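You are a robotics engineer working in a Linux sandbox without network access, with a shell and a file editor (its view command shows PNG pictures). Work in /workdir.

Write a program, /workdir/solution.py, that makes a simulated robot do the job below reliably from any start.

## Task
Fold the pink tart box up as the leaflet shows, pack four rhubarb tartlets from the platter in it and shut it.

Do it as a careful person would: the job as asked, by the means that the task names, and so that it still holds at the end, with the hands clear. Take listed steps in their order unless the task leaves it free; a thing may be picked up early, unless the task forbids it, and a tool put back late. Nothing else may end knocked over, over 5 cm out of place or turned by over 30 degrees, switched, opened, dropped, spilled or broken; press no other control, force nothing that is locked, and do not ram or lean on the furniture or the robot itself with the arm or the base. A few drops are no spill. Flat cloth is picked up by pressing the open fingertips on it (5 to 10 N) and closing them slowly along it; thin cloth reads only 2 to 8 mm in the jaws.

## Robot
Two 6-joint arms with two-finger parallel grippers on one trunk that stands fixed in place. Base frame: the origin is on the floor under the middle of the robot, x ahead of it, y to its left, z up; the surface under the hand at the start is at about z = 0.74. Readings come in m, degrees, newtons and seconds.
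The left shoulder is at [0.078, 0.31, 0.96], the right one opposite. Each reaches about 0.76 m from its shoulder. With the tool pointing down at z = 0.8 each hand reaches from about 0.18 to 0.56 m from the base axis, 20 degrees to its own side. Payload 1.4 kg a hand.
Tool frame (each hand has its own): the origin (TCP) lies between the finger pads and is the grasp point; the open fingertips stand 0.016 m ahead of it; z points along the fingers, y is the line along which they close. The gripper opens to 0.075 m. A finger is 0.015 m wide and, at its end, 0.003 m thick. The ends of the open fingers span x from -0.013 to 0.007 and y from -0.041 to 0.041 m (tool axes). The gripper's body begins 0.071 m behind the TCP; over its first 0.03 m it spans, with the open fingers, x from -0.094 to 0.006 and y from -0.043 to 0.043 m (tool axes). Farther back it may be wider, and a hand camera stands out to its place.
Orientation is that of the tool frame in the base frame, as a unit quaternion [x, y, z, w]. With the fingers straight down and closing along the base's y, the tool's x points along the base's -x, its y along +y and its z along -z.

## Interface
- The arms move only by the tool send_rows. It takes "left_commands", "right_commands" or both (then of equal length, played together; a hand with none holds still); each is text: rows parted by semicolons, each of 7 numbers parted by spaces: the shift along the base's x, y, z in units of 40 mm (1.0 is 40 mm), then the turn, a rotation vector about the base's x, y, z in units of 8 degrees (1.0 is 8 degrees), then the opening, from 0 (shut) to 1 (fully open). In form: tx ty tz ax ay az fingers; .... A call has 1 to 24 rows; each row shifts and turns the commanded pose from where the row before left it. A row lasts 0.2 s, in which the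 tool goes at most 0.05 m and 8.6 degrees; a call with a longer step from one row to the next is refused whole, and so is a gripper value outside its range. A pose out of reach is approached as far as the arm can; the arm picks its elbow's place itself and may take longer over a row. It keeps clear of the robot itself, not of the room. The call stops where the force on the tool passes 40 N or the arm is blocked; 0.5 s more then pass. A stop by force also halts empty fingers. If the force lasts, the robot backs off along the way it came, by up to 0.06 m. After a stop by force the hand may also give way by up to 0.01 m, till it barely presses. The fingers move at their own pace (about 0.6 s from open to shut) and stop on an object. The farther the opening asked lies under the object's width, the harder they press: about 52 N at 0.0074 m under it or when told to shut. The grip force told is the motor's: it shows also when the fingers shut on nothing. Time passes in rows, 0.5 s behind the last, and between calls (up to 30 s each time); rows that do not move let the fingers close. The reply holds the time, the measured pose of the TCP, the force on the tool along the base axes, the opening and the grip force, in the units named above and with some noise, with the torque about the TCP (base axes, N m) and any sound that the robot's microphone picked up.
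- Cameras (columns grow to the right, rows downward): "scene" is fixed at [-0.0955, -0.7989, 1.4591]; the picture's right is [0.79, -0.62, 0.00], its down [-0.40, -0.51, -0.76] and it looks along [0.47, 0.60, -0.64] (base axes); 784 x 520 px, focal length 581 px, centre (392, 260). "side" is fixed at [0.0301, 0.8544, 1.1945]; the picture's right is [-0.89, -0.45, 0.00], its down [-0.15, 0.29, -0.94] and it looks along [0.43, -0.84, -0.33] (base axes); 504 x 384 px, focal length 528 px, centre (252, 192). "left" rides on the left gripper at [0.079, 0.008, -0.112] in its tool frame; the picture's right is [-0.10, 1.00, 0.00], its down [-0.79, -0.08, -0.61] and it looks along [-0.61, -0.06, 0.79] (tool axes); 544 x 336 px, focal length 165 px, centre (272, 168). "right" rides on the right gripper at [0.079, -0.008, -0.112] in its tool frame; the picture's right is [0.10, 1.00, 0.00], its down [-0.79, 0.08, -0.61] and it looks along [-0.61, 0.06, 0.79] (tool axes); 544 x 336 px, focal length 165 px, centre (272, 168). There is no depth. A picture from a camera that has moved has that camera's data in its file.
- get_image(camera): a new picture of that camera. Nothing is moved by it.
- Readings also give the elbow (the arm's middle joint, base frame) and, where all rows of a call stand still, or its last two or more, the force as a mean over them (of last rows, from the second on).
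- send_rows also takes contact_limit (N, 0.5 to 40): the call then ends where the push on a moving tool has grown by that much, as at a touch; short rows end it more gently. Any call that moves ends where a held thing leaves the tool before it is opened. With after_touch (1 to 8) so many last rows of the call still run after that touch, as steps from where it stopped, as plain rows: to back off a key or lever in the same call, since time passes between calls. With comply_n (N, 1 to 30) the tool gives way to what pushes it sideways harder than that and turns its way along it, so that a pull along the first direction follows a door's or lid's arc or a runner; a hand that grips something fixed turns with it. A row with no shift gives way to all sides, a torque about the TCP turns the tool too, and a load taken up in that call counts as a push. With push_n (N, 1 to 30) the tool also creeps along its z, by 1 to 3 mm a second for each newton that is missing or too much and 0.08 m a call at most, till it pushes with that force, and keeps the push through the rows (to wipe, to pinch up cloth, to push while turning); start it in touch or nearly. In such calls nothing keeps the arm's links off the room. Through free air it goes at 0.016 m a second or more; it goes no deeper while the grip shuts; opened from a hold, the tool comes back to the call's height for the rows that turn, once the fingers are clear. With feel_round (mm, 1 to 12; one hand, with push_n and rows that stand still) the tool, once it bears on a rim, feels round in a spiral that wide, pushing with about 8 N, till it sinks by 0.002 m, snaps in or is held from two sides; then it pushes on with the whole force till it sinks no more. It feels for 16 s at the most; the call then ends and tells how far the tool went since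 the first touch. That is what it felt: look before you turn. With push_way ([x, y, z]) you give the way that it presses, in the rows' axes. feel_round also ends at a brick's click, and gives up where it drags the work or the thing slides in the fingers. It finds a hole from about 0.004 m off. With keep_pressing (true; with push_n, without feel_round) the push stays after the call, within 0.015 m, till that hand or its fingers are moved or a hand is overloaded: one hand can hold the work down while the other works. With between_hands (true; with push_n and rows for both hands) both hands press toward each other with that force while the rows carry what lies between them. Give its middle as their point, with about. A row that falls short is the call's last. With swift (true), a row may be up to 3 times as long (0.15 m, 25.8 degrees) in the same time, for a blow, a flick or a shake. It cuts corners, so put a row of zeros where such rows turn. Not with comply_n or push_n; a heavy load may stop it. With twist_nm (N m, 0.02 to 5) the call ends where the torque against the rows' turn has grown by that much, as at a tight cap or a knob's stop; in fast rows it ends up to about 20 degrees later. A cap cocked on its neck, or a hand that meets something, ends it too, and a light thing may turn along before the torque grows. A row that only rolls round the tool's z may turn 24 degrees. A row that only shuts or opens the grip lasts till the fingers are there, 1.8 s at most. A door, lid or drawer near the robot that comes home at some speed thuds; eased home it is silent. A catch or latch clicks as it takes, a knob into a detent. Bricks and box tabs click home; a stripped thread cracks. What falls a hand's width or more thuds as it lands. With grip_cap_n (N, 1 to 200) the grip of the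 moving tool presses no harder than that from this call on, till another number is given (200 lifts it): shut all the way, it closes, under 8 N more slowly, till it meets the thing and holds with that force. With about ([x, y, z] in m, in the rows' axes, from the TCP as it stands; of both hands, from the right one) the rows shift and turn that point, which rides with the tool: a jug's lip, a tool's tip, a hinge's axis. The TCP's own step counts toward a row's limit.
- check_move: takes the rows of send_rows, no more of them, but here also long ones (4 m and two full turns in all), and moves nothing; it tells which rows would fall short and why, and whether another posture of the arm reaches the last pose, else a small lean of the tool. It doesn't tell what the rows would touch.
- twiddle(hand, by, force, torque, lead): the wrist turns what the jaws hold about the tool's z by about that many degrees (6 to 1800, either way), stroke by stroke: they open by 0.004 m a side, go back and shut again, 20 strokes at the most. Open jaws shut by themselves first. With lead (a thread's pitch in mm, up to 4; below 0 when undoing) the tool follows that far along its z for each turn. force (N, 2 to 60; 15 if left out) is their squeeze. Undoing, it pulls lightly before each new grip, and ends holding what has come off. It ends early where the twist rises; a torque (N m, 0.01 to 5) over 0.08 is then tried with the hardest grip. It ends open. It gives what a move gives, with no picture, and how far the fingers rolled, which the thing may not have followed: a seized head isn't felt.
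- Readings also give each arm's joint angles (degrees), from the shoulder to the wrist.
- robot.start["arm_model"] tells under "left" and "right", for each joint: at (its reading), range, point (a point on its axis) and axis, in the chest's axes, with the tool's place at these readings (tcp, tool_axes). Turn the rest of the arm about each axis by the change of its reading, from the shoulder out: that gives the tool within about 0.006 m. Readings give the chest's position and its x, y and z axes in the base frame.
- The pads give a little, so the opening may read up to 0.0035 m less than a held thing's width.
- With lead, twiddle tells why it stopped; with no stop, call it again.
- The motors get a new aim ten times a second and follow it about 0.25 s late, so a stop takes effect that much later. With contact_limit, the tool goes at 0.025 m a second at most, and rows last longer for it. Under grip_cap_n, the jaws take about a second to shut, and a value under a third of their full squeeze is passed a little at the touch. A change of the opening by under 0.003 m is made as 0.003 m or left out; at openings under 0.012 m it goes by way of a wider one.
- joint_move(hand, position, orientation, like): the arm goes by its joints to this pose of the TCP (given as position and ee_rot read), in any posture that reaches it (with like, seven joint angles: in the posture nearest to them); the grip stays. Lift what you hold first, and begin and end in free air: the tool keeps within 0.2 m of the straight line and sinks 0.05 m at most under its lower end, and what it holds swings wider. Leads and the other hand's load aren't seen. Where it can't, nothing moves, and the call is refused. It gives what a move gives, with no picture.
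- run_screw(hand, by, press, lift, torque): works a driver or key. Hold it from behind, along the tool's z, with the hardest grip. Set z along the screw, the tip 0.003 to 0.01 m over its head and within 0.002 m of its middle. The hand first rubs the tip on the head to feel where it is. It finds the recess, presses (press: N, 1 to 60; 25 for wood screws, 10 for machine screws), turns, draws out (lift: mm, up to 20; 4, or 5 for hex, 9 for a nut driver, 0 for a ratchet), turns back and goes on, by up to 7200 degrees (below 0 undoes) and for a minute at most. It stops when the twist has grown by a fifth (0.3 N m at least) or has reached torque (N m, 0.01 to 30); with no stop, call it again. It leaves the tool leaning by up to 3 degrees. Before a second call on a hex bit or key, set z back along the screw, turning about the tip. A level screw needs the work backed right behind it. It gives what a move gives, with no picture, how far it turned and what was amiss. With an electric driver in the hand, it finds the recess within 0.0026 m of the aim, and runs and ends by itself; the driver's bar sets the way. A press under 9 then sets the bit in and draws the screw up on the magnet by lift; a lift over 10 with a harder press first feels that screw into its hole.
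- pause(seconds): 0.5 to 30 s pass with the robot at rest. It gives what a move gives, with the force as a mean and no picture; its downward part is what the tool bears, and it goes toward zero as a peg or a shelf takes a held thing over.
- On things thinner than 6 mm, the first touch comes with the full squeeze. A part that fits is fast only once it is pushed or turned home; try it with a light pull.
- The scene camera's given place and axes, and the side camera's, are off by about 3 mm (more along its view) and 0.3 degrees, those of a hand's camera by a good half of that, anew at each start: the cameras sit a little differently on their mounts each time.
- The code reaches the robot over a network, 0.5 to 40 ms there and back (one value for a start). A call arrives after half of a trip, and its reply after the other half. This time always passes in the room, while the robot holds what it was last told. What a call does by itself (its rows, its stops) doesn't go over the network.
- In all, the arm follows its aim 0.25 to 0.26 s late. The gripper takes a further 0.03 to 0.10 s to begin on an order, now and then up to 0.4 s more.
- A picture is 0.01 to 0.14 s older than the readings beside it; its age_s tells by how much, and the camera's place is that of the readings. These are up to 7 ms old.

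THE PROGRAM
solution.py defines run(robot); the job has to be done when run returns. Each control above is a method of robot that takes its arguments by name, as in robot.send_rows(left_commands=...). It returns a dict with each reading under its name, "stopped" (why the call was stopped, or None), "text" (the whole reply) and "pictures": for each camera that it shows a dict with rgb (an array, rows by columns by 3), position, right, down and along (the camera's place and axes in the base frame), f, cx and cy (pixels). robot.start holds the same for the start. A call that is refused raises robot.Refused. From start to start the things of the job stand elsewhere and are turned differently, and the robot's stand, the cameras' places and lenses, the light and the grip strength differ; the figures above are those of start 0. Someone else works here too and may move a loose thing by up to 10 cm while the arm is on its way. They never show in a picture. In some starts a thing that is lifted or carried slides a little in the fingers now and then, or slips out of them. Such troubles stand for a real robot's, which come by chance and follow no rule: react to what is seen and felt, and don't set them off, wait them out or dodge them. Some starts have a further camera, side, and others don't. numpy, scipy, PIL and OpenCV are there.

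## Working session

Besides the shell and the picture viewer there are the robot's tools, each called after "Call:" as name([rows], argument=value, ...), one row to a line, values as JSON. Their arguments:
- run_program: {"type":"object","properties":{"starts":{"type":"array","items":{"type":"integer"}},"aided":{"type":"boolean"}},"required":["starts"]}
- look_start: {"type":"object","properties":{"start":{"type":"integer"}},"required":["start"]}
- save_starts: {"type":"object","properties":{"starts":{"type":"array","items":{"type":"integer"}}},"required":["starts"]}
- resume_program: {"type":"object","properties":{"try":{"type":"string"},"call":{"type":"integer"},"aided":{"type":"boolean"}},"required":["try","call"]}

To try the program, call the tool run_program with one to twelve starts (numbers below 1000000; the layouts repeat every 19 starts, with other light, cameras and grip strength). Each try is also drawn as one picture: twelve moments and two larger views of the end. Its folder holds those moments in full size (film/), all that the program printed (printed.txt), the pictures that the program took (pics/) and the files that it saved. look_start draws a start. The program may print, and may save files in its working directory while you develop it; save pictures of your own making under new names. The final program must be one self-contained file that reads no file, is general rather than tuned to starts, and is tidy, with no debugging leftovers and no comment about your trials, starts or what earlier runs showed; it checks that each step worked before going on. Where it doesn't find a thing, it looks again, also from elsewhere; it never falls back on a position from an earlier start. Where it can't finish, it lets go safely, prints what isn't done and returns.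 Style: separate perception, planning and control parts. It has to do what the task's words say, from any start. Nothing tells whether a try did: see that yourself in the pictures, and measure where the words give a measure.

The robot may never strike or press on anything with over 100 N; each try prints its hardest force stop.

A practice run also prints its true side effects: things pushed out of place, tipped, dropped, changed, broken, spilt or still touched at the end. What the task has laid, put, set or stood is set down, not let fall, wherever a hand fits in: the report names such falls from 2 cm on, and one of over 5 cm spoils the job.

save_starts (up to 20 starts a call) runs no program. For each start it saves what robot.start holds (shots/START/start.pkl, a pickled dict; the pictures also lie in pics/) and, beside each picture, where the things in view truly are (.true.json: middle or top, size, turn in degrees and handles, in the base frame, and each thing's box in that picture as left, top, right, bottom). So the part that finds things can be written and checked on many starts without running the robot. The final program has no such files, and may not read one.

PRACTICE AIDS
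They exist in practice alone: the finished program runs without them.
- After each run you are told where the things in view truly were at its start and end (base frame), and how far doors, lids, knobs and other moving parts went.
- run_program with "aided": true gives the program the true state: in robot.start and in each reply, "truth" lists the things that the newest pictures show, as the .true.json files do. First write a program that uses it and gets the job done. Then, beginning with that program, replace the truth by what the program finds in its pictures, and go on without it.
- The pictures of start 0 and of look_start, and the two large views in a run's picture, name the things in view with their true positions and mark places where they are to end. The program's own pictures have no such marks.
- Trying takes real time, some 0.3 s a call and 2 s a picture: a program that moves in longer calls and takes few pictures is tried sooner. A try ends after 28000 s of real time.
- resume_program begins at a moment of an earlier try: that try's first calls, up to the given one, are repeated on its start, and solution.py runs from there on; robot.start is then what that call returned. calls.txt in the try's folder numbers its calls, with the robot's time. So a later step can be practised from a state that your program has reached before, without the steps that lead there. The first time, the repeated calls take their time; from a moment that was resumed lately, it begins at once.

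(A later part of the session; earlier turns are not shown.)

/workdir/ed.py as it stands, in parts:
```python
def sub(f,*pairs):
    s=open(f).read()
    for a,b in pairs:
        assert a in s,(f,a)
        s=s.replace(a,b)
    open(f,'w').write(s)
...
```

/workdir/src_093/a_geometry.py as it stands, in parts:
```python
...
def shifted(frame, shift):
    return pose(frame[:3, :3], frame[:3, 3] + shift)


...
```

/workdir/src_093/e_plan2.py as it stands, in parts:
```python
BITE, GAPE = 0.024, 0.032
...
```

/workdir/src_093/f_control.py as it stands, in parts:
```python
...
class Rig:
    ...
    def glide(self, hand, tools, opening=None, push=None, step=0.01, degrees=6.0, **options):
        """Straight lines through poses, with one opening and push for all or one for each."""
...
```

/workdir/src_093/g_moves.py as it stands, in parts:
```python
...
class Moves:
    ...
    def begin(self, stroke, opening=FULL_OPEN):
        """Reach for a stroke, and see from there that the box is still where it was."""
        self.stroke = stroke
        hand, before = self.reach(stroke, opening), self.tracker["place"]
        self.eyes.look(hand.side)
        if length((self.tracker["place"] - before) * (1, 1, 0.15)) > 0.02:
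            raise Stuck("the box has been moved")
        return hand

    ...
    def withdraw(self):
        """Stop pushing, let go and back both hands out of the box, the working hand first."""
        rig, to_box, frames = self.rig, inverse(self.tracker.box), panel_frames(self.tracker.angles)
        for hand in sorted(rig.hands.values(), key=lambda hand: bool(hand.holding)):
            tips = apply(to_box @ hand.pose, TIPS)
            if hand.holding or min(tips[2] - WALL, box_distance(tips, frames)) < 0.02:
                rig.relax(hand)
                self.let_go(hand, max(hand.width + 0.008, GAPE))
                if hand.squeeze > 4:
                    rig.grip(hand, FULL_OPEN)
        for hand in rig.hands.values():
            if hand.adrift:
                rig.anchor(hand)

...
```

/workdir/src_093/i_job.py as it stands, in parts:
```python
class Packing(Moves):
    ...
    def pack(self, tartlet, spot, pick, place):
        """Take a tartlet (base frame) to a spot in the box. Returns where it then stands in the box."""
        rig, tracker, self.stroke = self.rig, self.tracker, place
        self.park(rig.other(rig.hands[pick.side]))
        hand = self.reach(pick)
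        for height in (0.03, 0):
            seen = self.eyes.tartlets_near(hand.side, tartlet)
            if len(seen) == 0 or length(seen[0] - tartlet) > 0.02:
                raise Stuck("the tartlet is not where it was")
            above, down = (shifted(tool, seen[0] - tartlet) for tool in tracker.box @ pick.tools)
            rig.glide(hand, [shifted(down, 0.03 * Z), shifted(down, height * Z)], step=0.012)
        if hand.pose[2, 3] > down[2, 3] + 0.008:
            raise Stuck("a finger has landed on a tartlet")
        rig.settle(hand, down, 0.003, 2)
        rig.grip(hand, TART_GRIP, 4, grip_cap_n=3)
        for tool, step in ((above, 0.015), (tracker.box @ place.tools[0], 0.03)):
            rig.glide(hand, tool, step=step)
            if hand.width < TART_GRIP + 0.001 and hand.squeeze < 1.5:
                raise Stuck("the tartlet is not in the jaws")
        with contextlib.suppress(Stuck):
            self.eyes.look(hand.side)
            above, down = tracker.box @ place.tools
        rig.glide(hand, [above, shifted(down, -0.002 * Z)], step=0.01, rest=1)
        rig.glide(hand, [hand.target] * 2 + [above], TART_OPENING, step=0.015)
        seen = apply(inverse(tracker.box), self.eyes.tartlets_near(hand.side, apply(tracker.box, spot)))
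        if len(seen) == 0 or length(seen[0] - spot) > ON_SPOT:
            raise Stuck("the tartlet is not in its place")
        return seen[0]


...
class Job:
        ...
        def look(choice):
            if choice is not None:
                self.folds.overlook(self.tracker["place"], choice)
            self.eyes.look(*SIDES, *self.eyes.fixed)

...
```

```bash
cd /workdir && cat > /tmp/p.py <<'E'
from ed import *
sub('src/i_job.py',("            above, down = (shifted(tool, seen[0] - tartlet) for tool in tracker.box @ pick.tools)\n","            down = shifted(tracker.box @ pick.tools[1], seen[0] - tartlet)\n"),
 ("        for tool, step in ((above, 0.015), (tracker.box @ place.tools[0], 0.03)):\n            rig.glide(hand, tool, step=step)\n",
  "        for stroke, step in ((pick, 0.015), (place, 0.03)):\n            rig.glide(hand, tracker.box @ stroke.tools[0], step=step)\n"),
 ("            self.eyes.look(hand.side)\n            above, down = tracker.box @ place.tools\n","            self.eyes.look(hand.side)\n        above, down = tracker.box @ place.tools\n"))
sub('src/g_moves.py',("max(hand.width + 0.008, GAPE)","max(hand.width + 0.016, GAPE)"))
E
PYTHONPATH=. python3 /tmp/p.py; cat src/a_geometry.py src/b_arm.py src/c_box.py src/d_vision.py src/d_vision2.py src/d_vision3.py src/d_vision5.py
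```

```text
"""Fold the pink tart box, pack four tartlets in it and shut it."""
import contextlib
import copy
import itertools
import re

import cv2
import numpy as np
from scipy.spatial.transform import Rotation


class Stuck(Exception):
    """A step cannot be done as things stand."""


# =====================================================================================
# Geometry and models
# =====================================================================================

X, Y, Z = np.eye(3)


def unit(v):
    v = np.asarray(v, float)
    return v / (np.linalg.norm(v, axis=-1, keepdims=True) + 1e-12)


def length(v):
    return np.linalg.norm(v, axis=-1)


def turn(vector):
    """Rotation matrix of a rotation vector (radians)."""
    return cv2.Rodrigues(np.asarray(vector, float))[0]


def turn_deg(axis, degrees):
    return turn(unit(axis) * np.radians(degrees))


def turn_vector(matrix):
    return Rotation.from_matrix(matrix[:3, :3]).as_rotvec()


def pose(rotation=None, position=(0, 0, 0)):
    result = np.eye(4)
    if rotation is not None:
        result[:3, :3] = rotation
    result[:3, 3] = position
    return result


def inverse(frame):
    return pose(frame[:3, :3].T, -frame[:3, :3].T @ frame[:3, 3])


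def apply(frames, points):
    """Map one point, or rows of points, by a pose or by each of a stack of poses."""
    points = np.asarray(points, float)
    if points.ndim == 1:
        return frames[..., :3, :3] @ points + frames[..., :3, 3]
    return points @ np.swapaxes(frames[..., :3, :3], -1, -2) + frames[..., None, :3, 3]


def shifted(frame, shift):
    return pose(frame[:3, :3], frame[:3, 3] + shift)


def about(point, axis, degrees):
    """The motion that turns about a line; many angles give a stack of motions."""
    (x, y, z), angle = unit(axis), np.radians(degrees)[..., None, None]
    screw = np.array([[0, -z, y, 0], [z, 0, -x, 0], [-y, x, 0, 0], [0, 0, 0, 0]])
    screw[:3, 3] = -screw[:3, :3] @ point
    return np.eye(4) + np.sin(angle) * screw + (1 - np.cos(angle)) * (screw @ screw)


def difference(a, b):
    """Shift and rotation vector that lead from pose a to pose b."""
    return np.r_[b[:3, 3] - a[:3, 3], turn_vector(b[:3, :3] @ a[:3, :3].T)]


def moved(frame, step):
    return pose(turn(step[3:]) @ frame[:3, :3], frame[:3, 3] + step[:3])


def heading(degrees):
    return np.array([np.cos(np.radians(degrees)), np.sin(np.radians(degrees)), 0.0])


FULL_OPEN = 0.075
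TIP = 0.016
TIPS, PALM = TIP * Z, np.array([-0.09, 0, -0.066])
PLATE_CENTRE, PLATE_HALF = np.array([0.035, 0, 0.835]), np.array([0.127, 0.425, 0.035])  # bears both arms


class Arm:
    """Kinematics of one arm, from the robot's own arm model. Angles are in radians."""
    JOINTS = [0, 1, 3, 4, 5, 6]
    SQUARE = np.radians([0, 0, 90, 90, 90, 0])
    STIFFNESS = np.array([80, 80, 80, 10, 10, 10.0])

    def __init__(self, model, chest):
        self.low, self.high = np.radians(model["range"])[self.JOINTS].T
        self.zero = np.radians(model["at"])[self.JOINTS]
        self.points = apply(chest, model["point"])[self.JOINTS]
        self.axes = unit(np.array(model["axis"])[self.JOINTS] @ chest[:3, :3].T)
        axes = Rotation.from_matrix(np.array(model["tool_axes"]).T).as_matrix()
        self.tool = chest @ pose(axes, model["tcp"])
        self.stand = np.eye(4)
        self.tool, self.points, self.axes = self.chain(self.SQUARE)
        self.zero = self.SQUARE
        self.wrist = np.r_[self.points[5, :2], self.points[4, 2]]

    def displaced(self, motion, offsets):
        """This arm on a displaced stand, its joints off their readings by `offsets`."""
        arm = copy.copy(self)
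        arm.stand = motion
        arm.low, arm.high = self.low + np.maximum(offsets, 0), self.high + np.minimum(offsets, 0)
        return arm

    def links(self, q):
        """Motion of each link from the square posture; q may be a stack of postures."""
        motions = [self.stand]
        for j in range(6):
            angle = np.degrees(q[..., j] - self.zero[j])
            motions.append(motions[-1] @ about(self.points[j], self.axes[j], angle))
        return motions[1:]

    def forward(self, q):
        return self.links(q)[5] @ self.tool

    def chain(self, q):
        """Tool pose, and a point and the axis of each joint."""
        links = self.links(q)
        return (links[5] @ self.tool, np.array([apply(m, p) for m, p in zip(links, self.points)]),
                np.array([m[:3, :3] @ a for m, a in zip(links, self.axes)]))

    def jacobian(self, q):
        tool, points, axes = self.chain(q)
        return tool, np.vstack([np.cross(axes, tool[:3, 3] - points).T, axes.T])

    def solve(self, tools):
        """Postures for tool poses, and the degrees left to the nearest limit (< 0: none)."""
        motion = inverse(self.stand) @ tools @ inverse(self.tool)
        foot, shoulder, elbow, knuckle = self.points[:4]
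        wrist = apply(motion, self.wrist) - foot
        azimuth = np.arctan2(wrist[..., 1], wrist[..., 0])
        m = about(foot, Z, -np.degrees(azimuth)) @ motion
        pitch = np.arctan2(m[..., 0, 2], m[..., 2, 2])
        sway = -np.arcsin(np.clip(m[..., 1, 2], -1, 1))
        roll = np.arctan2(m[..., 1, 0], m[..., 1, 1])
        upper, fore, last = length([elbow - shoulder, knuckle - elbow, self.wrist - knuckle])
        out = length(wrist[..., :2]) + last * np.sin(pitch) - (shoulder - foot)[0]
        up = wrist[..., 2] + last * np.cos(pitch) - (shoulder - foot)[2]
        span, rise = np.hypot(out, up), np.arctan2(up, out)
        first, second = (np.arccos(np.clip((a * a + span ** 2 - b * b) / (2 * a * span), -1, 1))
                         for a, b in ((upper, fore), (fore, upper)))
        lean = np.pi / 2 - rise - first
        dip = second - rise + np.arcsin((knuckle - elbow)[2] / fore)
        q = self.SQUARE + np.stack([azimuth * self.axes[0, 2], lean, dip - lean, pitch - dip,
                                    sway * self.axes[4, 0], roll * self.axes[5, 2]], -1)
        stretch = first + second - 0.2 - 10 * np.maximum(0, span - upper - fore)
        return q, np.degrees(np.minimum(np.minimum(q - self.low, self.high - q).min(-1), stretch))

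    def weight_torques(self, q):
        """Rough torque (N m) of the arm's own weight on each joint."""
        tool, points, axes = self.chain(q)
        centres = [points[0], points[1:3].mean(0), points[2:4].mean(0), points[4],
                   points[5] - 0.03 * tool[:3, 2], points[5] + 0.05 * tool[:3, 2]]
        weights = np.array([0, 14, 10, 4.5, 4, 8.0])
        levers = [weights[j:] @ (centres[j:] - points[j]) for j in range(6)]
        return (axes * np.cross(levers, -Z)).sum(1)

    def strain(self, q, force, at=TIPS):
        """How far the aim has to lie beyond a posture for a point of the tool to push with a force."""
        links = self.links(q)
        tip = apply(links[5] @ self.tool, at)
        torques = [(m[..., :3, :3] @ axis * np.cross(tip - apply(m, point), force)).sum(-1)
                   for m, point, axis in zip(links, self.points, self.axes)]
        return np.stack(torques, -1) / self.STIFFNESS

    def balls(self, q, width):
        """Centres and radii of balls that cover the arm and its gripper."""
        links = self.links(q)
        shoulder, elbow, knuckle = self.points[1:4]
        crook, motor = elbow + (0.05, 0, 0.055), self.wrist + 0.06 * X
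        parts = [(1, beads(shoulder, elbow, 0.05, 0.055, 6)),
                 (2, beads(crook, knuckle, 0.045, 0.04, 6)),
                 (3, beads(self.wrist - 0.01 * X, motor, 0.038, 0.038, 3)),
                 (3, beads(knuckle, motor + 0.03 * Z, 0.03, 0.03, 2))]
        parts = [(apply(links[j], b[:, :3]), b[:, 3]) for j, b in parts]
        parts.append((gripper_centres(links[5] @ self.tool, width), GRIPPER[:, 3]))
        return np.concatenate([c for c, _ in parts], -2), np.concatenate([r for _, r in parts])


def beads(start, end, first_radius, last_radius, count):
    return np.linspace([*start, first_radius], [*end, last_radius], count)


def gripper_balls():
    """The shut gripper as balls in the tool frame, and the finger (-1, 0, 1) of each."""
    body = np.vstack(
        [beads((-0.044, 0, -0.135), (-0.044, 0, -0.11), 0.033, 0.033, 2),
         beads((0.0, 0, -0.128), (0.055, 0, -0.123), 0.014, 0.014, 3),
         [(0.085, 0, -0.12, 0.024)]]
        + [beads((x, -0.034, -0.074), (x, 0.034, -0.074), 0.018, 0.018, 3)
           for x in (-0.081, -0.044, -0.008)])
    finger = np.vstack(
        [beads((0.0, 0.002, 0.0145), (-0.007, 0.002, 0.0145), 0.002, 0.002, 2),
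         beads((-0.001, 0.003, 0.006), (-0.004, 0.012, -0.044), 0.004, 0.012, 5),
         beads((-0.013, 0.003, 0.006), (-0.05, 0.011, -0.042), 0.004, 0.011, 5),
         [(-0.083, 0.014, -0.06, 0.013)]])
    balls = np.vstack([body, finger, finger * (1, -1, 1, 1)])
    return balls, np.repeat([0, 1, -1], [len(body), len(finger), len(finger)])


def gripper_centres(tools, width):
    return apply(tools, GRIPPER[:, :3] + np.multiply.outer(width, np.outer(FINGER_SIDE, Y / 2)))


GRIPPER, FINGER_SIDE = gripper_balls()

# The die-cut of the box. Box frame: origin in the middle of the floor panel, y toward the
# rolled front wall, z up. The "near" side is at -x, the "far" side at +x.
CARD = 0.003
WALL = 0.0505
SIDE_X, EAR_Y, END_Y = 0.0865, 0.0882, 0.0916
TOP_Y, INNER_Y, TAB_Y = 0.1418, 0.1487, 0.1965
WING_X, WING_EDGE, FLAP_Y, FLAP_EDGE = 0.0825, 0.1228, 0.3145, 0.3555


class Panel:
    """A stiff convex piece of the blank; a positive angle folds it up and inward."""

    def __init__(self, parent, pivot, outward, outline):
        self.parent = parent
        self.pivot = np.array([*pivot, 0.0])
        self.outward = np.array([*outward, 0.0])
        self.axis = np.cross(self.outward, Z)
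        outline = np.array(outline, float)
        if cv2.contourArea(outline.astype(np.float32), oriented=True) < 0:
            outline = outline[::-1]
        self.outline = np.c_[outline, np.zeros(len(outline))]
        self.edges = np.roll(self.outline, -1, 0) - self.outline
        self.normals = np.cross(unit(self.edges), Z)
        self.offsets = (self.normals * self.outline).sum(1)
        self.depth = ((self.outline - self.pivot) @ self.outward).max()

    def outside_by(self, points):
        return (points @ self.normals.T - self.offsets).max(-1)


def die_cut():
    def both(half):
        return half + [(-x, y) for x, y in reversed(half)]

    rim = SIDE_X + WALL
    panels = {
        "floor": Panel(None, (0, 0), (1, 0), both([(SIDE_X, -END_Y), (SIDE_X, END_Y)])),
        "front": Panel("floor", (0, END_Y), (0, 1), both([(SIDE_X, END_Y), (SIDE_X, TOP_Y)])),
        "top": Panel("front", (0, TOP_Y), (0, 1), both([(0.0833, TOP_Y), (0.0833, INNER_Y)])),
        "inner": Panel("top", (0, INNER_Y), (0, 1), both([(0.0833, INNER_Y), (0.0818, TAB_Y)])),
        "back": Panel("floor", (0, -END_Y), (0, -1), both([(SIDE_X, -END_Y), (SIDE_X, -TOP_Y)])),
        "lid": Panel("back", (0, -TOP_Y), (0, -1), both([(WING_X, -TOP_Y), (WING_X, -FLAP_Y)])),
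        "flap": Panel("lid", (0, -FLAP_Y), (0, -1), both([(0.0765, -FLAP_Y), (0.066, -FLAP_EDGE)])),
    }
    for name, s in (("near", -1), ("far", 1)):
        def mirrored(points):
            return [(s * x, y) for x, y in points]

        panels[name] = Panel("floor", (s * SIDE_X, 0), (s, 0), mirrored(
            [(SIDE_X, -EAR_Y), (rim, -EAR_Y), (rim, EAR_Y), (SIDE_X, EAR_Y)]))
        for end, e, tip in (("front", 1, 0.1472), ("back", -1, 0.1447)):
            panels[f"{name} {end} ear"] = Panel(name, (s * 0.112, e * EAR_Y), (0, e), mirrored(
                [(0.0888, e * EAR_Y), (0.135, e * EAR_Y), (0.135, e * (tip - 0.02)),
                 (0.1255, e * tip), (0.0888, e * tip)]))
        panels[f"{name} wing"] = Panel("lid", (s * WING_X, -0.228), (s, 0), mirrored(
            [(WING_X, -0.1465), (0.0963, -0.1548), (0.1089, -0.1687), (WING_EDGE, -0.194),
             (WING_EDGE, -0.291), (WING_X, -0.307)]))
    return panels


PANELS = die_cut()
NAMES = list(PANELS)
# The inner wall with the narrow top strip, whose two creases bend like one.
ROLL = Panel("front", (0, TOP_Y + 0.002), (0, 1), PANELS["inner"].outline[:, :2])
LOCKED = {"near": 89, "far": 89, "front": 90, "top": 86, "inner": 93, "near front ear": 90, "far front ear": 90}


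def rest_angle(degrees):
    """Where a crease comes to rest after it has been held at an angle."""
    return 0.645 * (degrees - 12)


def lineage(name):
    """The creases between a panel and the floor."""
    return [] if name == "floor" else [name] + lineage(PANELS[name].parent)


def slope_of(name, angles):
    """How far a panel with a level hinge is turned up from the table."""
    return sum(angles[n] for n in lineage(name) if PANELS[n].axis @ PANELS[name].axis > 0.5)


def panel_frames(angles):
    """For each panel, the map from the flat blank to the box frame."""
    frames = {"floor": np.eye(4)}
    for name in NAMES[1:]:
        panel = PANELS[name]
        frames[name] = frames[panel.parent] @ about(panel.pivot, panel.axis, angles.get(name, 0))
    return frames


def box_distance(points, frames, names=NAMES):
    """Distance of points (box frame) from the card."""
    result = np.inf
    for name in names:
        local = apply(inverse(frames[name]), points)
        beside = np.maximum(PANELS[name].outside_by(local), 0)
        result = np.minimum(result, np.hypot(beside, local[..., 2]))
    return result - CARD / 2


# =====================================================================================
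# Perception
# =====================================================================================

TABLE = 0.74
PINK = 0.1


def placed(x, y, yaw):
    """The pose of the box at a place on the table."""
    return pose(turn(Z * yaw), [x, y, TABLE + CARD / 2])


class Picture:
    """An image with its pinhole camera; `frame` is the camera's pose in the base frame."""

    def __init__(self, data):
        self.rgb = np.asarray(data["rgb"])
        axes = np.array([data["right"], data["down"], data["along"]], float).T
        self.frame = pose(Rotation.from_matrix(axes).as_matrix(), data["position"])
        self.focal = data["f"]
        self.centre = np.array([data["cx"], data["cy"]], float)
        smooth = cv2.GaussianBlur(self.rgb.astype(np.float32), (0, 0), 0.7)
        red, green, blue = np.moveaxis(smooth, -1, 0)
        self.grey = smooth.mean(-1)
        self.pink = (0.42 * red + 0.58 * blue - green) / (self.grey + 25)
        self.yellow = (0.3 * red + 0.7 * green - blue) / (self.grey + 25)
        self.robot = self.card = None

    def hide(self, centres, radii, frame):
        """Note where the robot's plate, and balls round its arms, hide the scene.
        `card` is then 1 on the card, -1 off it and 0 where the robot is in the way."""
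        height, width = self.grey.shape
        rays = unit(self.rays(np.stack(np.meshgrid(np.arange(1.5, width, 4), np.arange(1.5, height, 4)), -1), frame))
        offsets = centres - frame[:3, 3]
< truncated lines 359-465 >
... np.arange(len(best))
        a, b, c = (strength[rows, best + k] for k in (-1, 0, 1))
        fine = np.clip(0.5 * (a - c) / np.minimum(a - 2 * b + c, -1e-6), -1, 1)
        return steps[6:-6][best] + 0.5 * fine, score[rows, best] > 0.04, ~hidden[:, len(steps) // 2 + 6]

    def support(self):
        """How many more edges are seen where they should be than are missing."""
        offset, found, due = self.match(2)
        found &= np.abs(offset) < 1.5
        return found.sum() - 0.5 * (due & ~found).sum()

    def slopes(self):
        """Pixels outward for a twist of the box (m, rad) and for each crease (rad)."""
        rotation = self.camera[:3, :3]
        local = (self.points - self.camera[:3, 3]) @ rotation
        gradient = np.c_[self.across, -(self.across * local[:, :2]).sum(1) / local[:, 2]]
        gradient = (gradient * self.picture.focal / local[:, 2:]) @ rotation.T
        twist = np.c_[gradient, np.cross(self.points, gradient)]
        screws = []
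        for name in NAMES:
            axis = self.frames[name][:3, :3] @ PANELS[name].axis
            screws.append(np.r_[np.cross(apply(self.frames[name], PANELS[name].pivot), axis), axis])
        return twist, twist @ np.array(screws).T * CARRIES[self.panel]


BORDERS = [np.linspace(p.outline, p.outline + p.edges, 5, endpoint=False, axis=1).reshape(-1, 3) for p in PANELS.values()]


def cover(picture, cameras, angles):
    """For some camera poses (box frame), the pink that the box would cover less the other background."""
    frames, scores = panel_frames(angles), []
    points = np.vstack([apply(frames[name], border) for name, border in zip(NAMES, BORDERS)])
    ends = np.cumsum([0] + [len(border) for border in BORDERS])
    weights = picture.card[::4, ::4]
    for camera in cameras:
        pixels = np.round(picture.project(points, camera) * 2).astype(np.int32)
        ahead = (points - camera[:3, 3]) @ camera[:3, 2] > 0.01
        mask = np.zeros(weights.shape, np.uint8)
        for a, b in zip(ends, ends[1:]):
            if ahead[a:b].any():
                cv2.fillConvexPoly(mask, pixels[a:b][ahead[a:b]], 1, shift=3)
        scores.append(np.vdot(mask, weights))
    return np.array(scores) / ((weights > 0).sum() + 300)


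SIDES = ("left", "right")


def camera_mount(side):
    """Nominal pose of a hand camera in its tool frame."""
    s = 1 if side == "left" else -1
    axes = [[-0.0974 * s, 0.9953, 0], [-0.787, -0.077 * s, -0.6121], [-0.6092, -0.0597 * s, 0.7908]]
    return pose(Rotation.from_matrix(np.array(axes).T).as_matrix(), [0.079, 0.0077 * s, -0.112])


def twist_map(axes, centre):
    """Twists about the origin for shifts along, and turns about, `axes` at `centre`."""
    return np.block([[axes, np.cross(centre, axes.T).T], [np.zeros((3, 3)), axes]])


class Tracker:
    """A Kalman filter over the box (place, creases) and the errors of arms and cameras."""
    PASSING = np.radians([0.1, 0.1, 0.1, 0.15, 0.15, 0.15])
    RESTING = np.array([0.0003, 0.002, 0.002])

    def __init__(self, arms):
        self.arms = arms
        rad = np.radians
        blocks = {"place": (0, [0.1, 0.1, 0.5]), "rest": (0, self.RESTING),
                  "creases": (0, np.full(len(NAMES), 1e-3))}
        for side in SIDES:
            blocks[side, "foot"] = 0, [0.02, 0.006, 0.008, *rad([0.7, 0.9, 0.2])]
            blocks[side, "zero"] = 0, rad([0.5, 0.9, 0.9, 3.5, 1.5, 2.5])
            blocks[side, "play"] = -rad([0.17, 0.11, 0.05, 0.1, 0.09, 0.02]), rad([0.04] * 6)
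            blocks[side, "sag"] = rad([0, 0.06, 0.04, 0.5, 0.7, 0]), rad([0.03] * 3 + [0.25] * 3)
            blocks[side, "passing"] = 0, self.PASSING
            blocks[side, "mount"] = 0, [0.0013] * 3 + [0.0025] * 3
        for camera in ("scene", "side"):
            blocks[camera, "mount"] = 0, [0.003, 0.003, 0.006] + [0.005] * 3
        self.at, mean, spread = {}, [], []
        for key, (value, sigma) in blocks.items():
            self.at[key] = np.arange(len(mean), len(mean) + len(sigma))
            mean += list(np.broadcast_to(value, len(sigma)))
            spread += list(sigma)
        self.state, self.covariance = np.array(mean, float), np.diag(np.square(spread))
        for side in SIDES:
            self.bound_tool_error(side)

    def bound_tool_error(self, side):
        """Whatever the joints' errors, the tool is read to within a centimetre or so."""
        tool, slope = self.tool(side, np.radians([0, 25, 100, 55, 90, 0]), np.zeros(6))
        slope = (twist_map(np.eye(3), -tool[:3, 3]) @ slope)[:3]
        cross = self.covariance @ slope.T
        self.covariance -= cross @ np.linalg.solve(slope @ cross + 0.008 ** 2 * np.eye(3), cross.T)

    def __getitem__(self, key):
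        return self.state[self.at[key]]

    @property
    def belief(self):
        return self.state.copy(), self.covariance.copy()

    @belief.setter
    def belief(self, value):
        self.state, self.covariance = (part.copy() for part in value)

    @property
    def box(self):
        (x, y, yaw), (z, roll, pitch) = self["place"], self["rest"]
        return pose(turn([roll, pitch, 0]) @ turn(Z * yaw), [x, y, TABLE + CARD / 2 + z])

    @property
    def angles(self):
        return dict(zip(NAMES, np.degrees(self["creases"])))

    def reset(self, index, value, sigma):
        self.state[index] = value
        self.covariance[index, :] = self.covariance[:, index] = 0
        self.covariance[index, index] = np.square(sigma)

    def expect_box(self, place=None, shift=0.003):
        """The box may have moved by about `shift`, from where it was or from `place`."""
        index = self.at["place"]
        if place is not None:
            self.state[index] = place
        self.covariance[index, index] += np.square([shift, shift, 8 * shift])
        self.reset(self.at["rest"], 0, self.RESTING)

    def expect_crease(self, name, degrees=None, sigma=10):
        degrees = self.angles[name] if degrees is None else degrees
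        self.reset(self.at["creases"][NAMES.index(name)], np.radians(degrees), np.radians(sigma))

    def expect_creases(self, angles, sigma):
        for name, degrees in angles.items():
            self.expect_crease(name, degrees, sigma)

    def doubt(self, *names):
        """These creases are being worked on and may end at any angle."""
        self.expect_creases({name: None for name in names}, 40)

    def loosen(self):
        """Handling shifts the box and bends its creases a little."""
        self.expect_box(shift=0.004)
        for name, degrees in self.angles.items():
            if name != "floor" and self.crease_sigma(name) < 5:
                self.expect_crease(name, degrees, 3 if abs(degrees) > 10 else 1)

    def crease_sigma(self, name):
        index = self.at["creases"][NAMES.index(name)]
        return np.degrees(np.sqrt(self.covariance[index, index]))

    def arm_moved(self, side, change):
        """What a picture told about an arm's passing error fades as the arm moves."""
        index = self.at[side, "passing"]
        keep = np.exp(-np.abs(change).max() / np.radians(25))
        self.state[index] *= keep
        self.covariance[index, :] *= keep
        self.covariance[:, index] *= keep
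        self.covariance[index, index] += (1 - keep ** 2) * self.PASSING ** 2

    def joint_error(self, side, q, direction):
        """True joint angles less the motors' readings."""
        return (self[side, "zero"] + self[side, "passing"] + self[side, "play"] * direction
                + self[side, "sag"] * self.arms[side].weight_torques(q))

    def arm(self, side):
        """An arm as it truly stands."""
        foot, arm = self[side, "foot"], self.arms[side]
        centre = arm.points[0]
        motion = pose(turn(foot[3:]), centre + foot[:3]) @ pose(None, -centre)
        return arm.displaced(motion, self[side, "zero"])

    def tool(self, side, q, direction):
        """A tool's true pose for motor readings, and its twist for each entry of the state."""
        arm, slope = self.arm(side), np.zeros((6, len(self.state)))
        tool, jac = arm.jacobian(q + self.joint_error(side, q, direction))
        jac = twist_map(np.eye(3), tool[:3, 3]) @ jac
        slope[:, self.at[side, "foot"]] = twist_map(np.eye(3), arm.points[0])
        slope[:, self.at[side, "zero"]] = slope[:, self.at[side, "passing"]] = jac
        slope[:, self.at[side, "play"]] = jac * direction
        slope[:, self.at[side, "sag"]] = jac * arm.weight_torques(q)
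        return tool, slope

    def camera(self, picture):
        """A picture's true camera pose, and its twist for each entry of the state."""
        name, frame, slope = picture.name, picture.frame, np.zeros((6, len(self.state)))
        if name in SIDES:
            tool, slope = self.tool(name, *picture.joints[name])
            frame = tool @ camera_mount(name)
        mount = self[name, "mount"]
        frame = frame @ pose(turn(mount[3:]), mount[:3])
        slope[:, self.at[name, "mount"]] = twist_map(frame[:3, :3], frame[:3, 3])
        return frame, slope

    def view(self, picture):
        """The camera in the box frame, and the box's apparent twist for each entry."""
        frame, slope = self.camera(picture)
        box = self.box
        own = twist_map(np.eye(3), box[:3, 3])
        slope = -slope
        slope[:, self.at["place"]], slope[:, self.at["rest"]] = own[:, [0, 1, 5]], own[:, 2:5]
        back = inverse(box)
        return back @ frame, twist_map(back[:3, :3], back[:3, 3]) @ slope

    def update(self, pictures, reaches=(12, 8, 5, 3, 2)):
        """Fit the model's edges to the pictures. Returns the share of edges that fit."""
        prior, information = self.state.copy(), np.linalg.inv(self.covariance)
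        for reach in reaches:
            parts = []
            for picture in pictures:
                camera, slope = self.view(picture)
                edges = Edges(picture, camera, self.angles)
                twist, creases = edges.slopes()
                slope = twist @ slope
                slope[:, self.at["creases"]] = creases
                parts.append((slope, *edges.match(reach)))
            slope, offset, found, due = map(np.concatenate, zip(*parts))
            step = np.zeros(len(prior))
            for scale in (2, 3, 4, 4):
                weight = found / (1 + ((offset - slope @ step) * scale / reach) ** 2) / (0.7 * reach)
                normal = information + (slope.T * weight) @ slope
                step = np.linalg.solve(
                    normal, (slope.T * weight) @ offset + information @ (prior - self.state))
            self.state = self.state + step
        self.covariance = np.linalg.inv(normal)
        found &= np.abs(offset - slope @ step) < 1.2
        return found.sum() / ((found | due).sum() + 10)


def find_blank(views):
    """The place (x, y, yaw) at which the flat blank covers the most pink in some (picture, camera) views."""
    plan, patch = Plan((0, -0.8), (0.9, 0.6), 0.005), Plan((-0.38, -0.38), (0.381, 0.381), 0.005)
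    votes = 0
    for picture, frame in views:
        pixels, shown = plan.pixels(picture, frame, TABLE + CARD)
        votes += shown * sample(picture.card, pixels) * (0.3 if picture.name in SIDES else 1)
    points = np.dstack([patch.points, np.zeros(patch.points.shape[:2])])
    blank = np.any([panel.outside_by(points) < 0 for panel in PANELS.values()], 0).astype(np.float32)
    found = []
    for yaw in range(-180, 180, 3):
        turned = cv2.warpAffine(blank, cv2.getRotationMatrix2D([len(blank) // 2] * 2, -yaw, 1), blank.shape)
        score = cv2.filter2D(votes, -1, turned, borderType=cv2.BORDER_CONSTANT)
        found.append((score.max(), *plan.points.reshape(-1, 2)[score.argmax()], np.radians(yaw)))
    return max(found)[1:]


class Table:
    """The table's near edge, its end at the wall, the platter, and a map of what stands beyond the box."""
    PLAN = Plan((0.1, -1.1), (0.85, 0.4), 0.004)
    LEAN, SILL_DEPTH, SILL_HEIGHT = 0.35, 0.05, 0.21

    def __init__(self):
        self.edge, self.end, self.platter = 0.0, -1.0, np.zeros((0, 2))
        self.clearance = np.ones(self.PLAN.points.shape[:2])

    def survey(self, views, box):
        """Bare wood is yellower than all else; it begins with a step at the table's edge and end."""
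        plan, standing, steps = self.PLAN, 0, 0
        x, y = np.moveaxis(plan.points, -1, 0)
        for picture, frame in views:
            pixels, shown = plan.pixels(picture, frame, TABLE)
            yellow, grey = sample(picture.yellow, pixels), sample(picture.grey, pixels)
            shown &= (sample(picture.card, pixels) < -0.99) & (grey > 0.25 * np.percentile(picture.grey, 80))
            shown = cv2.erode(shown.astype(np.uint8), plan.disc(0.009)) > 0
            if shown.any():
                wood = np.percentile(yellow[shown], 85)
                standing += shown * np.where(yellow < 0.45 * wood, 1, -1)
                step = [np.roll(yellow, -2, axis) - np.roll(yellow, 2, axis) for axis in (1, 0)]
                steps += shown * np.clip(np.divide(step, wood), -0.3, 0.3)
        self.edge = x[0, np.argmax(steps[0].sum(0) * (x[0] > 0.12) * (x[0] < box[0] - SIDE_X))]
        self.end = y[np.argmax((steps[1] * (x > self.edge)).sum(1) * (y[:, 0] < box[1] - 0.42)), 0]
        standing = (standing > 0) & (x > box[0] + SIDE_X) & (y > self.end + 0.02)
        standing &= y < self.platter[:, 1].min(initial=1.0)
        for tartlet in self.platter:
            standing &= length(plan.points - tartlet) > 0.075
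        standing = cv2.morphologyEx(standing.astype(np.uint8), cv2.MORPH_OPEN, plan.disc(0.009))
        _, labels, stats, _ = cv2.connectedComponentsWithStats(standing)
        standing *= stats[labels, cv2.CC_STAT_AREA] * plan.step ** 2 > 0.005
        outside, inside = (cv2.distanceTransform(part, cv2.DIST_L2, 5) for part in (1 - standing, standing))
        self.clearance = np.minimum(outside - inside, 1 / plan.step) * plan.step

    def distance(self, points):
        """Signed distance of points from the platter, the leaflet, which leans back, and the wall with its sill."""
        height, inside = points[..., 2] - TABLE, points[..., 1] - self.end
        cells = (points[..., :2] - self.LEAN * height[..., None] * X[:2] - self.PLAN.low) / self.PLAN.step
        cells = np.clip(np.round(cells).astype(int), 0, np.array(self.clearance.shape[::-1]) - 1)
        beside = length(points[..., None, :2] - self.platter).min(-1, initial=1.0) - 0.058
        gaps = [(self.clearance[cells[..., 1], cells[..., 0]], height - 0.28), (inside, -1),
                (beside, height - PLATTER - TART_HEIGHT), (inside - self.SILL_DEPTH, self.SILL_HEIGHT - height)]
        return np.min([np.hypot(np.maximum(level, 0), np.maximum(upward, 0))
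                       + np.minimum(np.maximum(level, upward), 0) for level, upward in gaps], 0)

    def support(self, points):
        """How far points lie inside the table's edge."""
        return points[..., 0] - self.edge
```

```bash
cd /workdir && cat src/e_plan.py; sed -n '1,92p' src/e_plan2.py
```

```text
# =====================================================================================
# Planning
# =====================================================================================

DOWN = np.diag([-1.0, 1.0, -1.0])
FINGER_BALLS = np.count_nonzero(FINGER_SIDE)


def joint_path(arm, start, end, speed=1.0):
    """A smooth line in joint space, one posture a row."""
    frames = arm.forward(np.linspace(start, end, 6))
    steps = np.array([difference(a, b) for a, b in zip(frames, frames[1:])])
    rows = 5 * max(length(steps[:, :3]).max() / 0.04, length(steps[:, 3:]).max() / 0.13) / speed
    pace = np.cumsum([0.5] + [1.0] * int(rows) + [0.5, 0.2])
    return [start + (end - start) * t for t in pace / pace[-1]]


def line(start, end, step=0.01, degrees=6.0):
    """Tool poses on a straight line, without the first."""
    change = difference(start, end)
    count = 1 + int(max(length(change[:3]) / step, np.degrees(length(change[3:])) / degrees))
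    return [moved(start, change * (i + 1) / count) for i in range(count)]


def tool_at(rotation, point, on_tool=(-0.0035, 0, TIP)):
    """The tool pose that puts a point of the tool on a point in space."""
    return pose(rotation, np.asarray(point) - rotation @ np.asarray(on_tool, float))


def backed(tool, distance):
    return shifted(tool, -distance * tool[:3, 2])


def upright_tool(closing):
    """Rotation of a tool that points down and closes along a level direction."""
    return np.array([np.cross(closing, -Z), closing, -Z]).T


def leaning(yaw, lean):
    """Rotation of a tool that points `lean` degrees off straight down, toward a heading."""
    return turn_deg(Z, yaw) @ DOWN @ turn_deg(Y, -lean)


def fingertip(rotation, width=0.0, toward=Z):
    """In the tool frame, the lower corner of the end of the finger on one side."""
    return np.array([-0.0035 - 0.0055 * np.clip(10 * rotation[2, 0], -1, 1),
                     np.sign(rotation[:, 1] @ toward) * width / 2, TIP])


class Stroke:
    """One way to do a step: the poses (box frame) that a hand has to reach."""
    kind, steadied = "grip", None

    def __init__(self, side, cost=0.0, touches=(), **details):
        self.side, self.cost, self.touches = side, cost, list(touches)
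        self.__dict__.update(details)

    def through(self, tools, width=FULL_OPEN, push=0.0):
        """Set the poses, with the opening and the downward push at each."""
        self.tools = np.array(tools)
        self.width, self.push = (np.broadcast_to(value, len(self.tools)) for value in (width, push))
        return self

    def is_like(self, other):
        return self.side == other.side and np.allclose(self.tools[-1], other.tools[-1], atol=0.1)


class Step:
    """The strokes that can do a step, and those with which the other hand can steady the box."""

    def __init__(self, angles, strokes, holders=None):
        self.strokes = clear_of_card(strokes, angles)
        self.holders = holders and clear_of_card(holders, angles)


def clear_of_card(strokes, angles, least=0.0):
    """The strokes in which the gripper meets no standing panel but those it is meant to."""
    frames = panel_frames(angles)
    standing = [n for n in NAMES if apply(frames[n], PANELS[n].outline)[:, 2].max() > 0.01]

    def clear(stroke):
        names = [n for n in standing if n not in stroke.touches]
        centres = gripper_centres(stroke.tools, stroke.width)
        return np.min(box_distance(centres, frames, names) - GRIPPER[:, 3]) > least

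    return [stroke for stroke in strokes if clear(stroke)]


def gap(balls, others):
    """Least distance between two sets of balls; the first may be a stack of sets."""
    (centres, radii), (other_centres, other_radii) = balls, others
    squares = ((centres ** 2).sum(-1)[..., None] + (other_centres ** 2).sum(-1)
               - 2 * centres @ other_centres.T)
    return (np.sqrt(np.abs(squares)) - radii[:, None] - other_radii).min((-1, -2))


def merged(centres, radii):
    return centres.reshape(-1, 3), np.resize(radii, centres.size // 3)


class Planner:
    """Chooses strokes, places for the box and free paths. Room below 0 is too little."""
    PLACES = np.array(list(itertools.product(
        np.arange(0.28, 0.47, 0.02), np.arange(-0.36, -0.03, 0.02), np.radians(np.arange(-42, 31, 6)))))
    BORNE = np.array([(x, y, 0) for x in (-0.06, 0.06) for y in (0.08, -0.2)])
    SPARE = 0.35

    def __init__(self, tracker, table):
        self.tracker, self.table = tracker, table
        self.random = np.random.default_rng(0)
        self.failed = []

    def bodies(self, side, q, width):
        """An arm as balls: where it truly is, and where the robot's own keep-out takes it to be."""
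        tracker = self.tracker
        return (tracker.arm(side).balls(q, width),
                tracker.arms[side].balls(q - tracker[side, "zero"], width))

    def room(self, side, q, width, beside=None, aim=False, picking=False):
        """Spare distance of an arm from the robot, the table and what stands on it."""
        true, read = self.bodies(side, q, width)
        centres, radii = read[0][..., 3:, :], read[1][3:]
        plate = length(np.maximum(np.abs(centres - PLATE_CENTRE) - PLATE_HALF, 0)) - 0.02
        rooms = [(np.minimum(plate, length(centres[..., :2]) - 0.06) - radii).min(-1)]
        gripper, foot = centres[..., -len(GRIPPER):, :], self.tracker.arms[side].points[0]
        for part in (foot, *np.moveaxis(read[0][..., :3, None, :], -3, 0)):
            rooms.append((length(gripper - part) - GRIPPER[:, 3]).min(-1) - 0.055)
        if beside is not None:
            rooms.append(gap(read, beside[1]) - 0.008)
        if not aim:
            centres, radii = true
            rooms.append((self.table.distance(centres) - 0.01 - radii)[..., :-FINGER_BALLS if picking else None].min(-1))
            rooms.append((centres[..., 2] - radii)[..., :-FINGER_BALLS].min(-1) - TABLE - CARD)
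            if beside is not None:
                rooms.append(gap(true, beside[0]) - 0.004)
        return np.min(rooms, 0)

    def aims(self, stroke, q):
        """The aims that give a stroke's push in its postures."""
        return q + self.tracker.arm(stroke.side).strain(q, -np.outer(stroke.push, Z))

    def rate(self, stroke, boxes, beside=None):
        """How comfortable (up to 1) a stroke is with the box at each of some poses."""
        q, margin = self.tracker.arm(stroke.side).solve(boxes[:, None] @ stroke.tools)
        score = np.minimum((margin.min(1) - 2) / 8, 1)
        score[np.abs(np.diff(q, axis=1)).max((1, 2), initial=0) > 2] = -9
        fit = score > 0
        if fit.any():
            q = q[fit]
            room = self.room(stroke.side, q, stroke.width, beside, picking=stroke.kind == "pick")
            if stroke.push.any():
                borne = self.table.support(apply(boxes[fit, None] @ stroke.tools, TIPS)) - 0.02
                room = np.min([room, np.where(stroke.push > 0, borne, room),
                               self.room(stroke.side, self.aims(stroke, q), stroke.width, beside, True)], 0)
            score[fit] = np.minimum(score[fit], room.min(1) / 0.015)
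        return score

    def obstacle(self, side, q, aims, width):
        """An arm in some postures as one obstacle for the other."""
        return (merged(*self.bodies(side, q, width)[0]),
                merged(*self.bodies(side, np.array([q, aims]), width)[1]))

    def standing(self, hand):
        return self.obstacle(hand.side, hand.q, hand.q + hand.aim - hand.motors, hand.width)

    def sweep(self, stroke, box):
        q = self.tracker.arm(stroke.side).solve(box @ stroke.tools)[0]
        part = slice(stroke.steadied)
        return self.obstacle(stroke.side, q[part], self.aims(stroke, q)[part], stroke.width[part])

    def ranked(self, strokes, box, beside=None, spare=0.0):
        """The possible strokes, best first; those that have failed count as worse."""
        rates = {stroke: self.rate(stroke, box[None], beside)[0] for stroke in strokes}
        return sorted((stroke for stroke in strokes if rates[stroke] > spare),
                      key=lambda s: s.cost - rates[s] + 0.3 * sum(map(s.is_like, self.failed)))

    def choose(self, step, box, spare=0.0):
        """The best stroke of a step and its holder, or None."""
        strokes = self.ranked(step.strokes, box, spare=spare)
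        if step.holders is None:
            return (strokes[0], None) if strokes else None
        holders = self.ranked(step.holders, box, spare=spare)
        for stroke in strokes[:10]:
            others = [holder for holder in holders if holder.side != stroke.side]
            for holder in self.ranked(others, box, self.sweep(stroke, box), spare):
                return stroke, holder
        return None

    def overhang(self, boxes):
        return -self.table.support(apply(boxes, self.BORNE)).min(-1)

    def teeters(self):
        """Whether the box has crept so near the table's edge that it should be slid back by a wall."""
        return self.overhang(self.tracker.box) > 0.03 and has_handle(self.tracker.angles)

    def free_places(self):
        """The places (x, y, yaw) to which the box can slide, and what is bad about each."""
        now, frames = self.tracker["place"], panel_frames(self.tracker.angles)
        rim = np.vstack([apply(frames[name], RIMS[name][0][::6]) for name in NAMES])
        places = np.vstack([now, self.PLACES])
        ways = np.array([[placed(*p) for p in np.linspace(now, place, 6)] for place in places])
        clear = self.table.distance(apply(ways, rim)).min(-1)
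        overhang = self.overhang(ways[:, -1])
        free = (clear.min(1) >= min(clear[0, 0], 0.015) - 0.003) & (clear[:, -1] > 0.015) & (overhang < 0.02)
        free[0] = True
        cost = length((places - now) * (1, 1, 0.2)) + 25 * np.maximum(overhang, 0)
        cost[1:] += 0.3
        return places[free], cost[free]

    def best_place(self, steps):
        """A pose of the box that suits the first step and, if it can, those that follow."""
        places, cost = self.free_places()
        boxes = np.array([placed(*place) for place in places])
        gains, parts = [], []
        for k, step in enumerate(steps):
            groups = [step.strokes, step.holders or []]
            rates = [np.reshape([self.rate(s, boxes) for s in group], (-1, len(boxes))) for group in groups]
            gain = np.zeros(len(boxes))
            for stroke, rate in zip(step.strokes, rates[0]):
                others = [holder.side != stroke.side for holder in groups[1]]
                if step.holders is not None:
                    rate = np.minimum(rate, rates[1][others].max(0, initial=0))
                gain = np.maximum(gain, (rate > self.SPARE) * (2 + rate - stroke.cost))
            gains.append((gain + 20 * (gain > 0) * (k == 0)) * 0.8 ** k)
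            parts.append([list(zip(group, rate)) for group, rate in zip(groups, rates)])
        gains, checked = np.array(gains), set()
        while True:
            score = (gains * np.cumprod(gains > 0, 0)).sum(0) - cost
            best = score.argmax()
            if gains[0, best] == 0:
                raise Stuck("there is no place on the table where the hands can do it")
            if best in checked:
                return boxes[best]
            checked.add(best)
            for k, step in enumerate(steps):
                if step.holders is not None and gains[:k + 1, best].all():
                    part = copy.copy(step)
                    part.strokes, part.holders = (
                        [s for s, rate in group if rate[best] > self.SPARE] for group in parts[k])
                    if not self.choose(part, boxes[best], self.SPARE):
                        gains[k] *= np.minimum(1, 0.9 + 2 * length((places - places[best]) * (1, 0.5, 0.15)))
                        gains[k, best] = 0

    def picks(self, spot, others):
        """The strokes that take up a tartlet; close by the robot the hand has to lean toward it."""
        for leans in (LEANS, [-12], [-24]):
            step = tart_step(self.tracker.angles, spot, others, FULL_OPEN, itertools.product(SIDES, leans))
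            strokes = self.ranked(step.strokes, self.tracker.box, spare=0.1)
            if strokes:
                return strokes
        raise Stuck("no hand reaches the tartlet")

    def transfer(self, picks, step):
        """The best pair of strokes that takes a tartlet up and sets it down in the box, or None."""
        box = self.tracker.box
        for place in self.ranked(step.strokes, box, spare=0.1):
            same = [pick for pick in picks if pick.grasp == place.grasp]
            for pick in sorted(same, key=lambda pick: abs(pick.yaw - place.yaw))[:6]:
                way = Stroke(pick.side, kind="pick").through(line(pick.tools[0], place.tools[0], 0.05, 15))
                if self.rate(way, box[None])[0] > 0:
                    return pick, place
        return None

    def route(self, side, start, end, width, beside):
        """Postures to go by, on a way that keeps clear of everything."""
        arm, to_box, frames = self.tracker.arm(side), inverse(self.tracker.box), panel_frames(self.tracker.angles)

        def room(q):
            centres, radii = arm.balls(q, width)
            card = (box_distance(apply(to_box, centres), frames) - radii).min(-1)
            low = (centres[..., 2] - radii).min(-1) - TABLE
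            return np.min([self.room(side, q, width, beside) + 0.015, card, low], 0)

        def lack(q):
            """The most by which a path is short of its due room, which grows away from both ends."""
            tips, rooms = apply(arm.forward(q), TIPS), room(q)
            due = np.minimum(*(rooms[k] - 0.003 + 0.2 * length(tips - tips[k]) for k in (0, -1)))
            return (np.minimum(due, 0.025) - rooms).max(0), rooms

        least, best = lack(np.linspace(start, end, 40))[0], [end]
        for spread in (0.15, 0.3, 0.5, 0.8):
            if least <= 0:
                break
            offsets = spread * (self.random.normal(size=(60, 1, 6)) * 0.6 + (0, -0.6, -0.3, 0.5, 0, 0))
            offsets = offsets + 0.25 * spread * self.random.normal(size=(60, 2, 6))
            vias = np.clip(np.linspace(start, end, 7)[[1, 5]] + offsets, arm.low + 0.1, arm.high - 0.1)
            legs = [(start, vias[:, 0]), (vias[:, 0], vias[:, 1]), (vias[:, 1], end)]
            q = np.concatenate([np.linspace(a, b, n) for (a, b), n in zip(legs, (10, 20, 10))])
            lacks, rooms = lack(q)
            lacks = np.maximum(lacks, 0) + (np.abs(arm.solve(arm.forward(q))[0] - q).max((0, 2)) > 0.05)
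            k = (20 * np.minimum(rooms, 0.04).mean(0) - 0.3 * length(offsets[:, 0]) - 1000 * lacks).argmax()
            if lacks[k] < least:
                least, best = lacks[k], [*vias[k], end]
        if least > 0.015:
            raise Stuck("there is no free way for the arm")
        return best


BITE, GAPE = 0.024, 0.032
RAISED = 15  # degrees from which a finger gets under a panel
HALF_UP = 36  # degrees from which a fingertip can push the front wall upright
PINCH_PUSH, PIN_PUSH, FLATTEN_PUSH = 26, 24, 20


def has_handle(angles):
    """Whether a side wall stands by which the box can be slid."""
    return max(angles["near"], angles["far"]) >= RAISED


def hinge_grips(name, leans=(12, 24), places=(0, 0.025, -0.025)):
    """Tool rotations and hinge points from which a panel with a level hinge is worked."""
    panel = ROLL if name == "inner" else PANELS[name]
    return [Stroke(side, 0.3 * (lean / leans[-1]) ** 2 + 2 * abs(along),
                   [n for n in NAMES if name in lineage(n)] + lineage(name), name=name, panel=panel,
                   rotation=turn_deg(panel.outward, lean) @ upright_tool(flip * panel.outward),
                   hinge=panel.pivot + along * np.abs(panel.axis))
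            for side, flip, lean, along in itertools.product(
                SIDES, (1, -1), [0, *leans, *np.negative(leans)], places)]


def pinch_pose(stroke, tilt, width, inset):
    """The inner fingertip stands on the card, `inset` inside a panel's hinge."""
    panel = stroke.panel
    return tool_at(turn_deg(panel.axis, tilt) @ stroke.rotation,
                   stroke.hinge - inset * panel.outward + CARD / 2 * Z,
                   fingertip(stroke.rotation, width, -panel.outward))


def outer_pose(stroke, tilt, width, out, up=-CARD / 2):
    """The outer fingertip is `out` beyond a panel's hinge and `up` above it."""
    panel = stroke.panel
    return tool_at(turn_deg(panel.axis, tilt) @ stroke.rotation,
                   stroke.hinge + out * panel.outward + up * Z,
                   fingertip(stroke.rotation, width, panel.outward))


def span_poses(stroke, tips):
    """Tool poses and openings for pairs of inner and outer fingertip places (out, up)."""
    inner, outer = np.swapaxes(tips, 0, 1)
    out, up = (outer - inner).T
    widths, tilts = np.hypot(out, up), np.degrees(np.arctan2(up, out))
    return np.array([outer_pose(stroke, *row) for row in np.c_[tilts, widths, outer]]), widths


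def on_face(degrees, radius):
    """A point (out from the hinge, up) on the outer face of a panel."""
    return (radius * heading(degrees) + CARD / 2 * heading(degrees - 90))[:2]


def clasp_pose(stroke, degrees, bite=BITE, tilt=0.0):
    """Tool pose and opening with a raised panel's rim `bite` up the outer finger and the
    inner fingertip on its face."""
    panel, slant = stroke.panel, np.radians(degrees - tilt)
    rim = apply(about(stroke.hinge, panel.axis, degrees),
                stroke.hinge + panel.depth * panel.outward - CARD / 2 * Z)
    width = (bite * np.cos(slant) + CARD) / np.sin(slant)
    on_tool = fingertip(stroke.rotation, width, panel.outward) - bite * Z
    return tool_at(turn_deg(panel.axis, tilt) @ stroke.rotation, rim, on_tool), width


def face_pose(stroke, degrees):
    """The jaws hold a panel flat between them."""
    return clasp_pose(stroke, degrees, BITE, degrees - 90)[0]


def pinch_step(angles, name):
    """Pinch a flat panel up and clasp it. Less tilt has to do while no wall stands to slide the box by."""
    strokes = []
    for less in (0,) if has_handle(angles) else (0, 7, 13):
        for stroke in hinge_grips(name):
            stroke.tilt, stroke.cost = (48 if name == "inner" else 36) - less, stroke.cost + less / 10
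            down = outer_pose(stroke, -4, FULL_OPEN, stroke.panel.depth + 0.009)
            strokes.append(stroke.through(
                [shifted(down, 0.07 * Z), down, outer_pose(stroke, 0, 0.04, stroke.panel.depth),
                 pinch_pose(stroke, stroke.tilt, 0.05, 0), face_pose(stroke, 90)],
                [FULL_OPEN, FULL_OPEN, 0.04, 0.06, 0.03], [0, PINCH_PUSH, PINCH_PUSH, PINCH_PUSH, 0]))
    return Step(angles, strokes)


def crease_step(angles, name, degrees):
    """Clasp a raised panel and bend it past upright."""
    strokes = hinge_grips(name)
    for stroke in strokes:
        stroke.degrees, stroke.back = degrees, max(82, rest_angle(degrees) + 4)
        down, back = clasp_pose(stroke, 35)[0], face_pose(stroke, stroke.back)
        stroke.through([shifted(down, 0.07 * Z), down, face_pose(stroke, degrees), back, backed(back, 0.06)],
                       [FULL_OPEN, FULL_OPEN, 0, 0.03, 0.03])
    return Step(angles, strokes)
```

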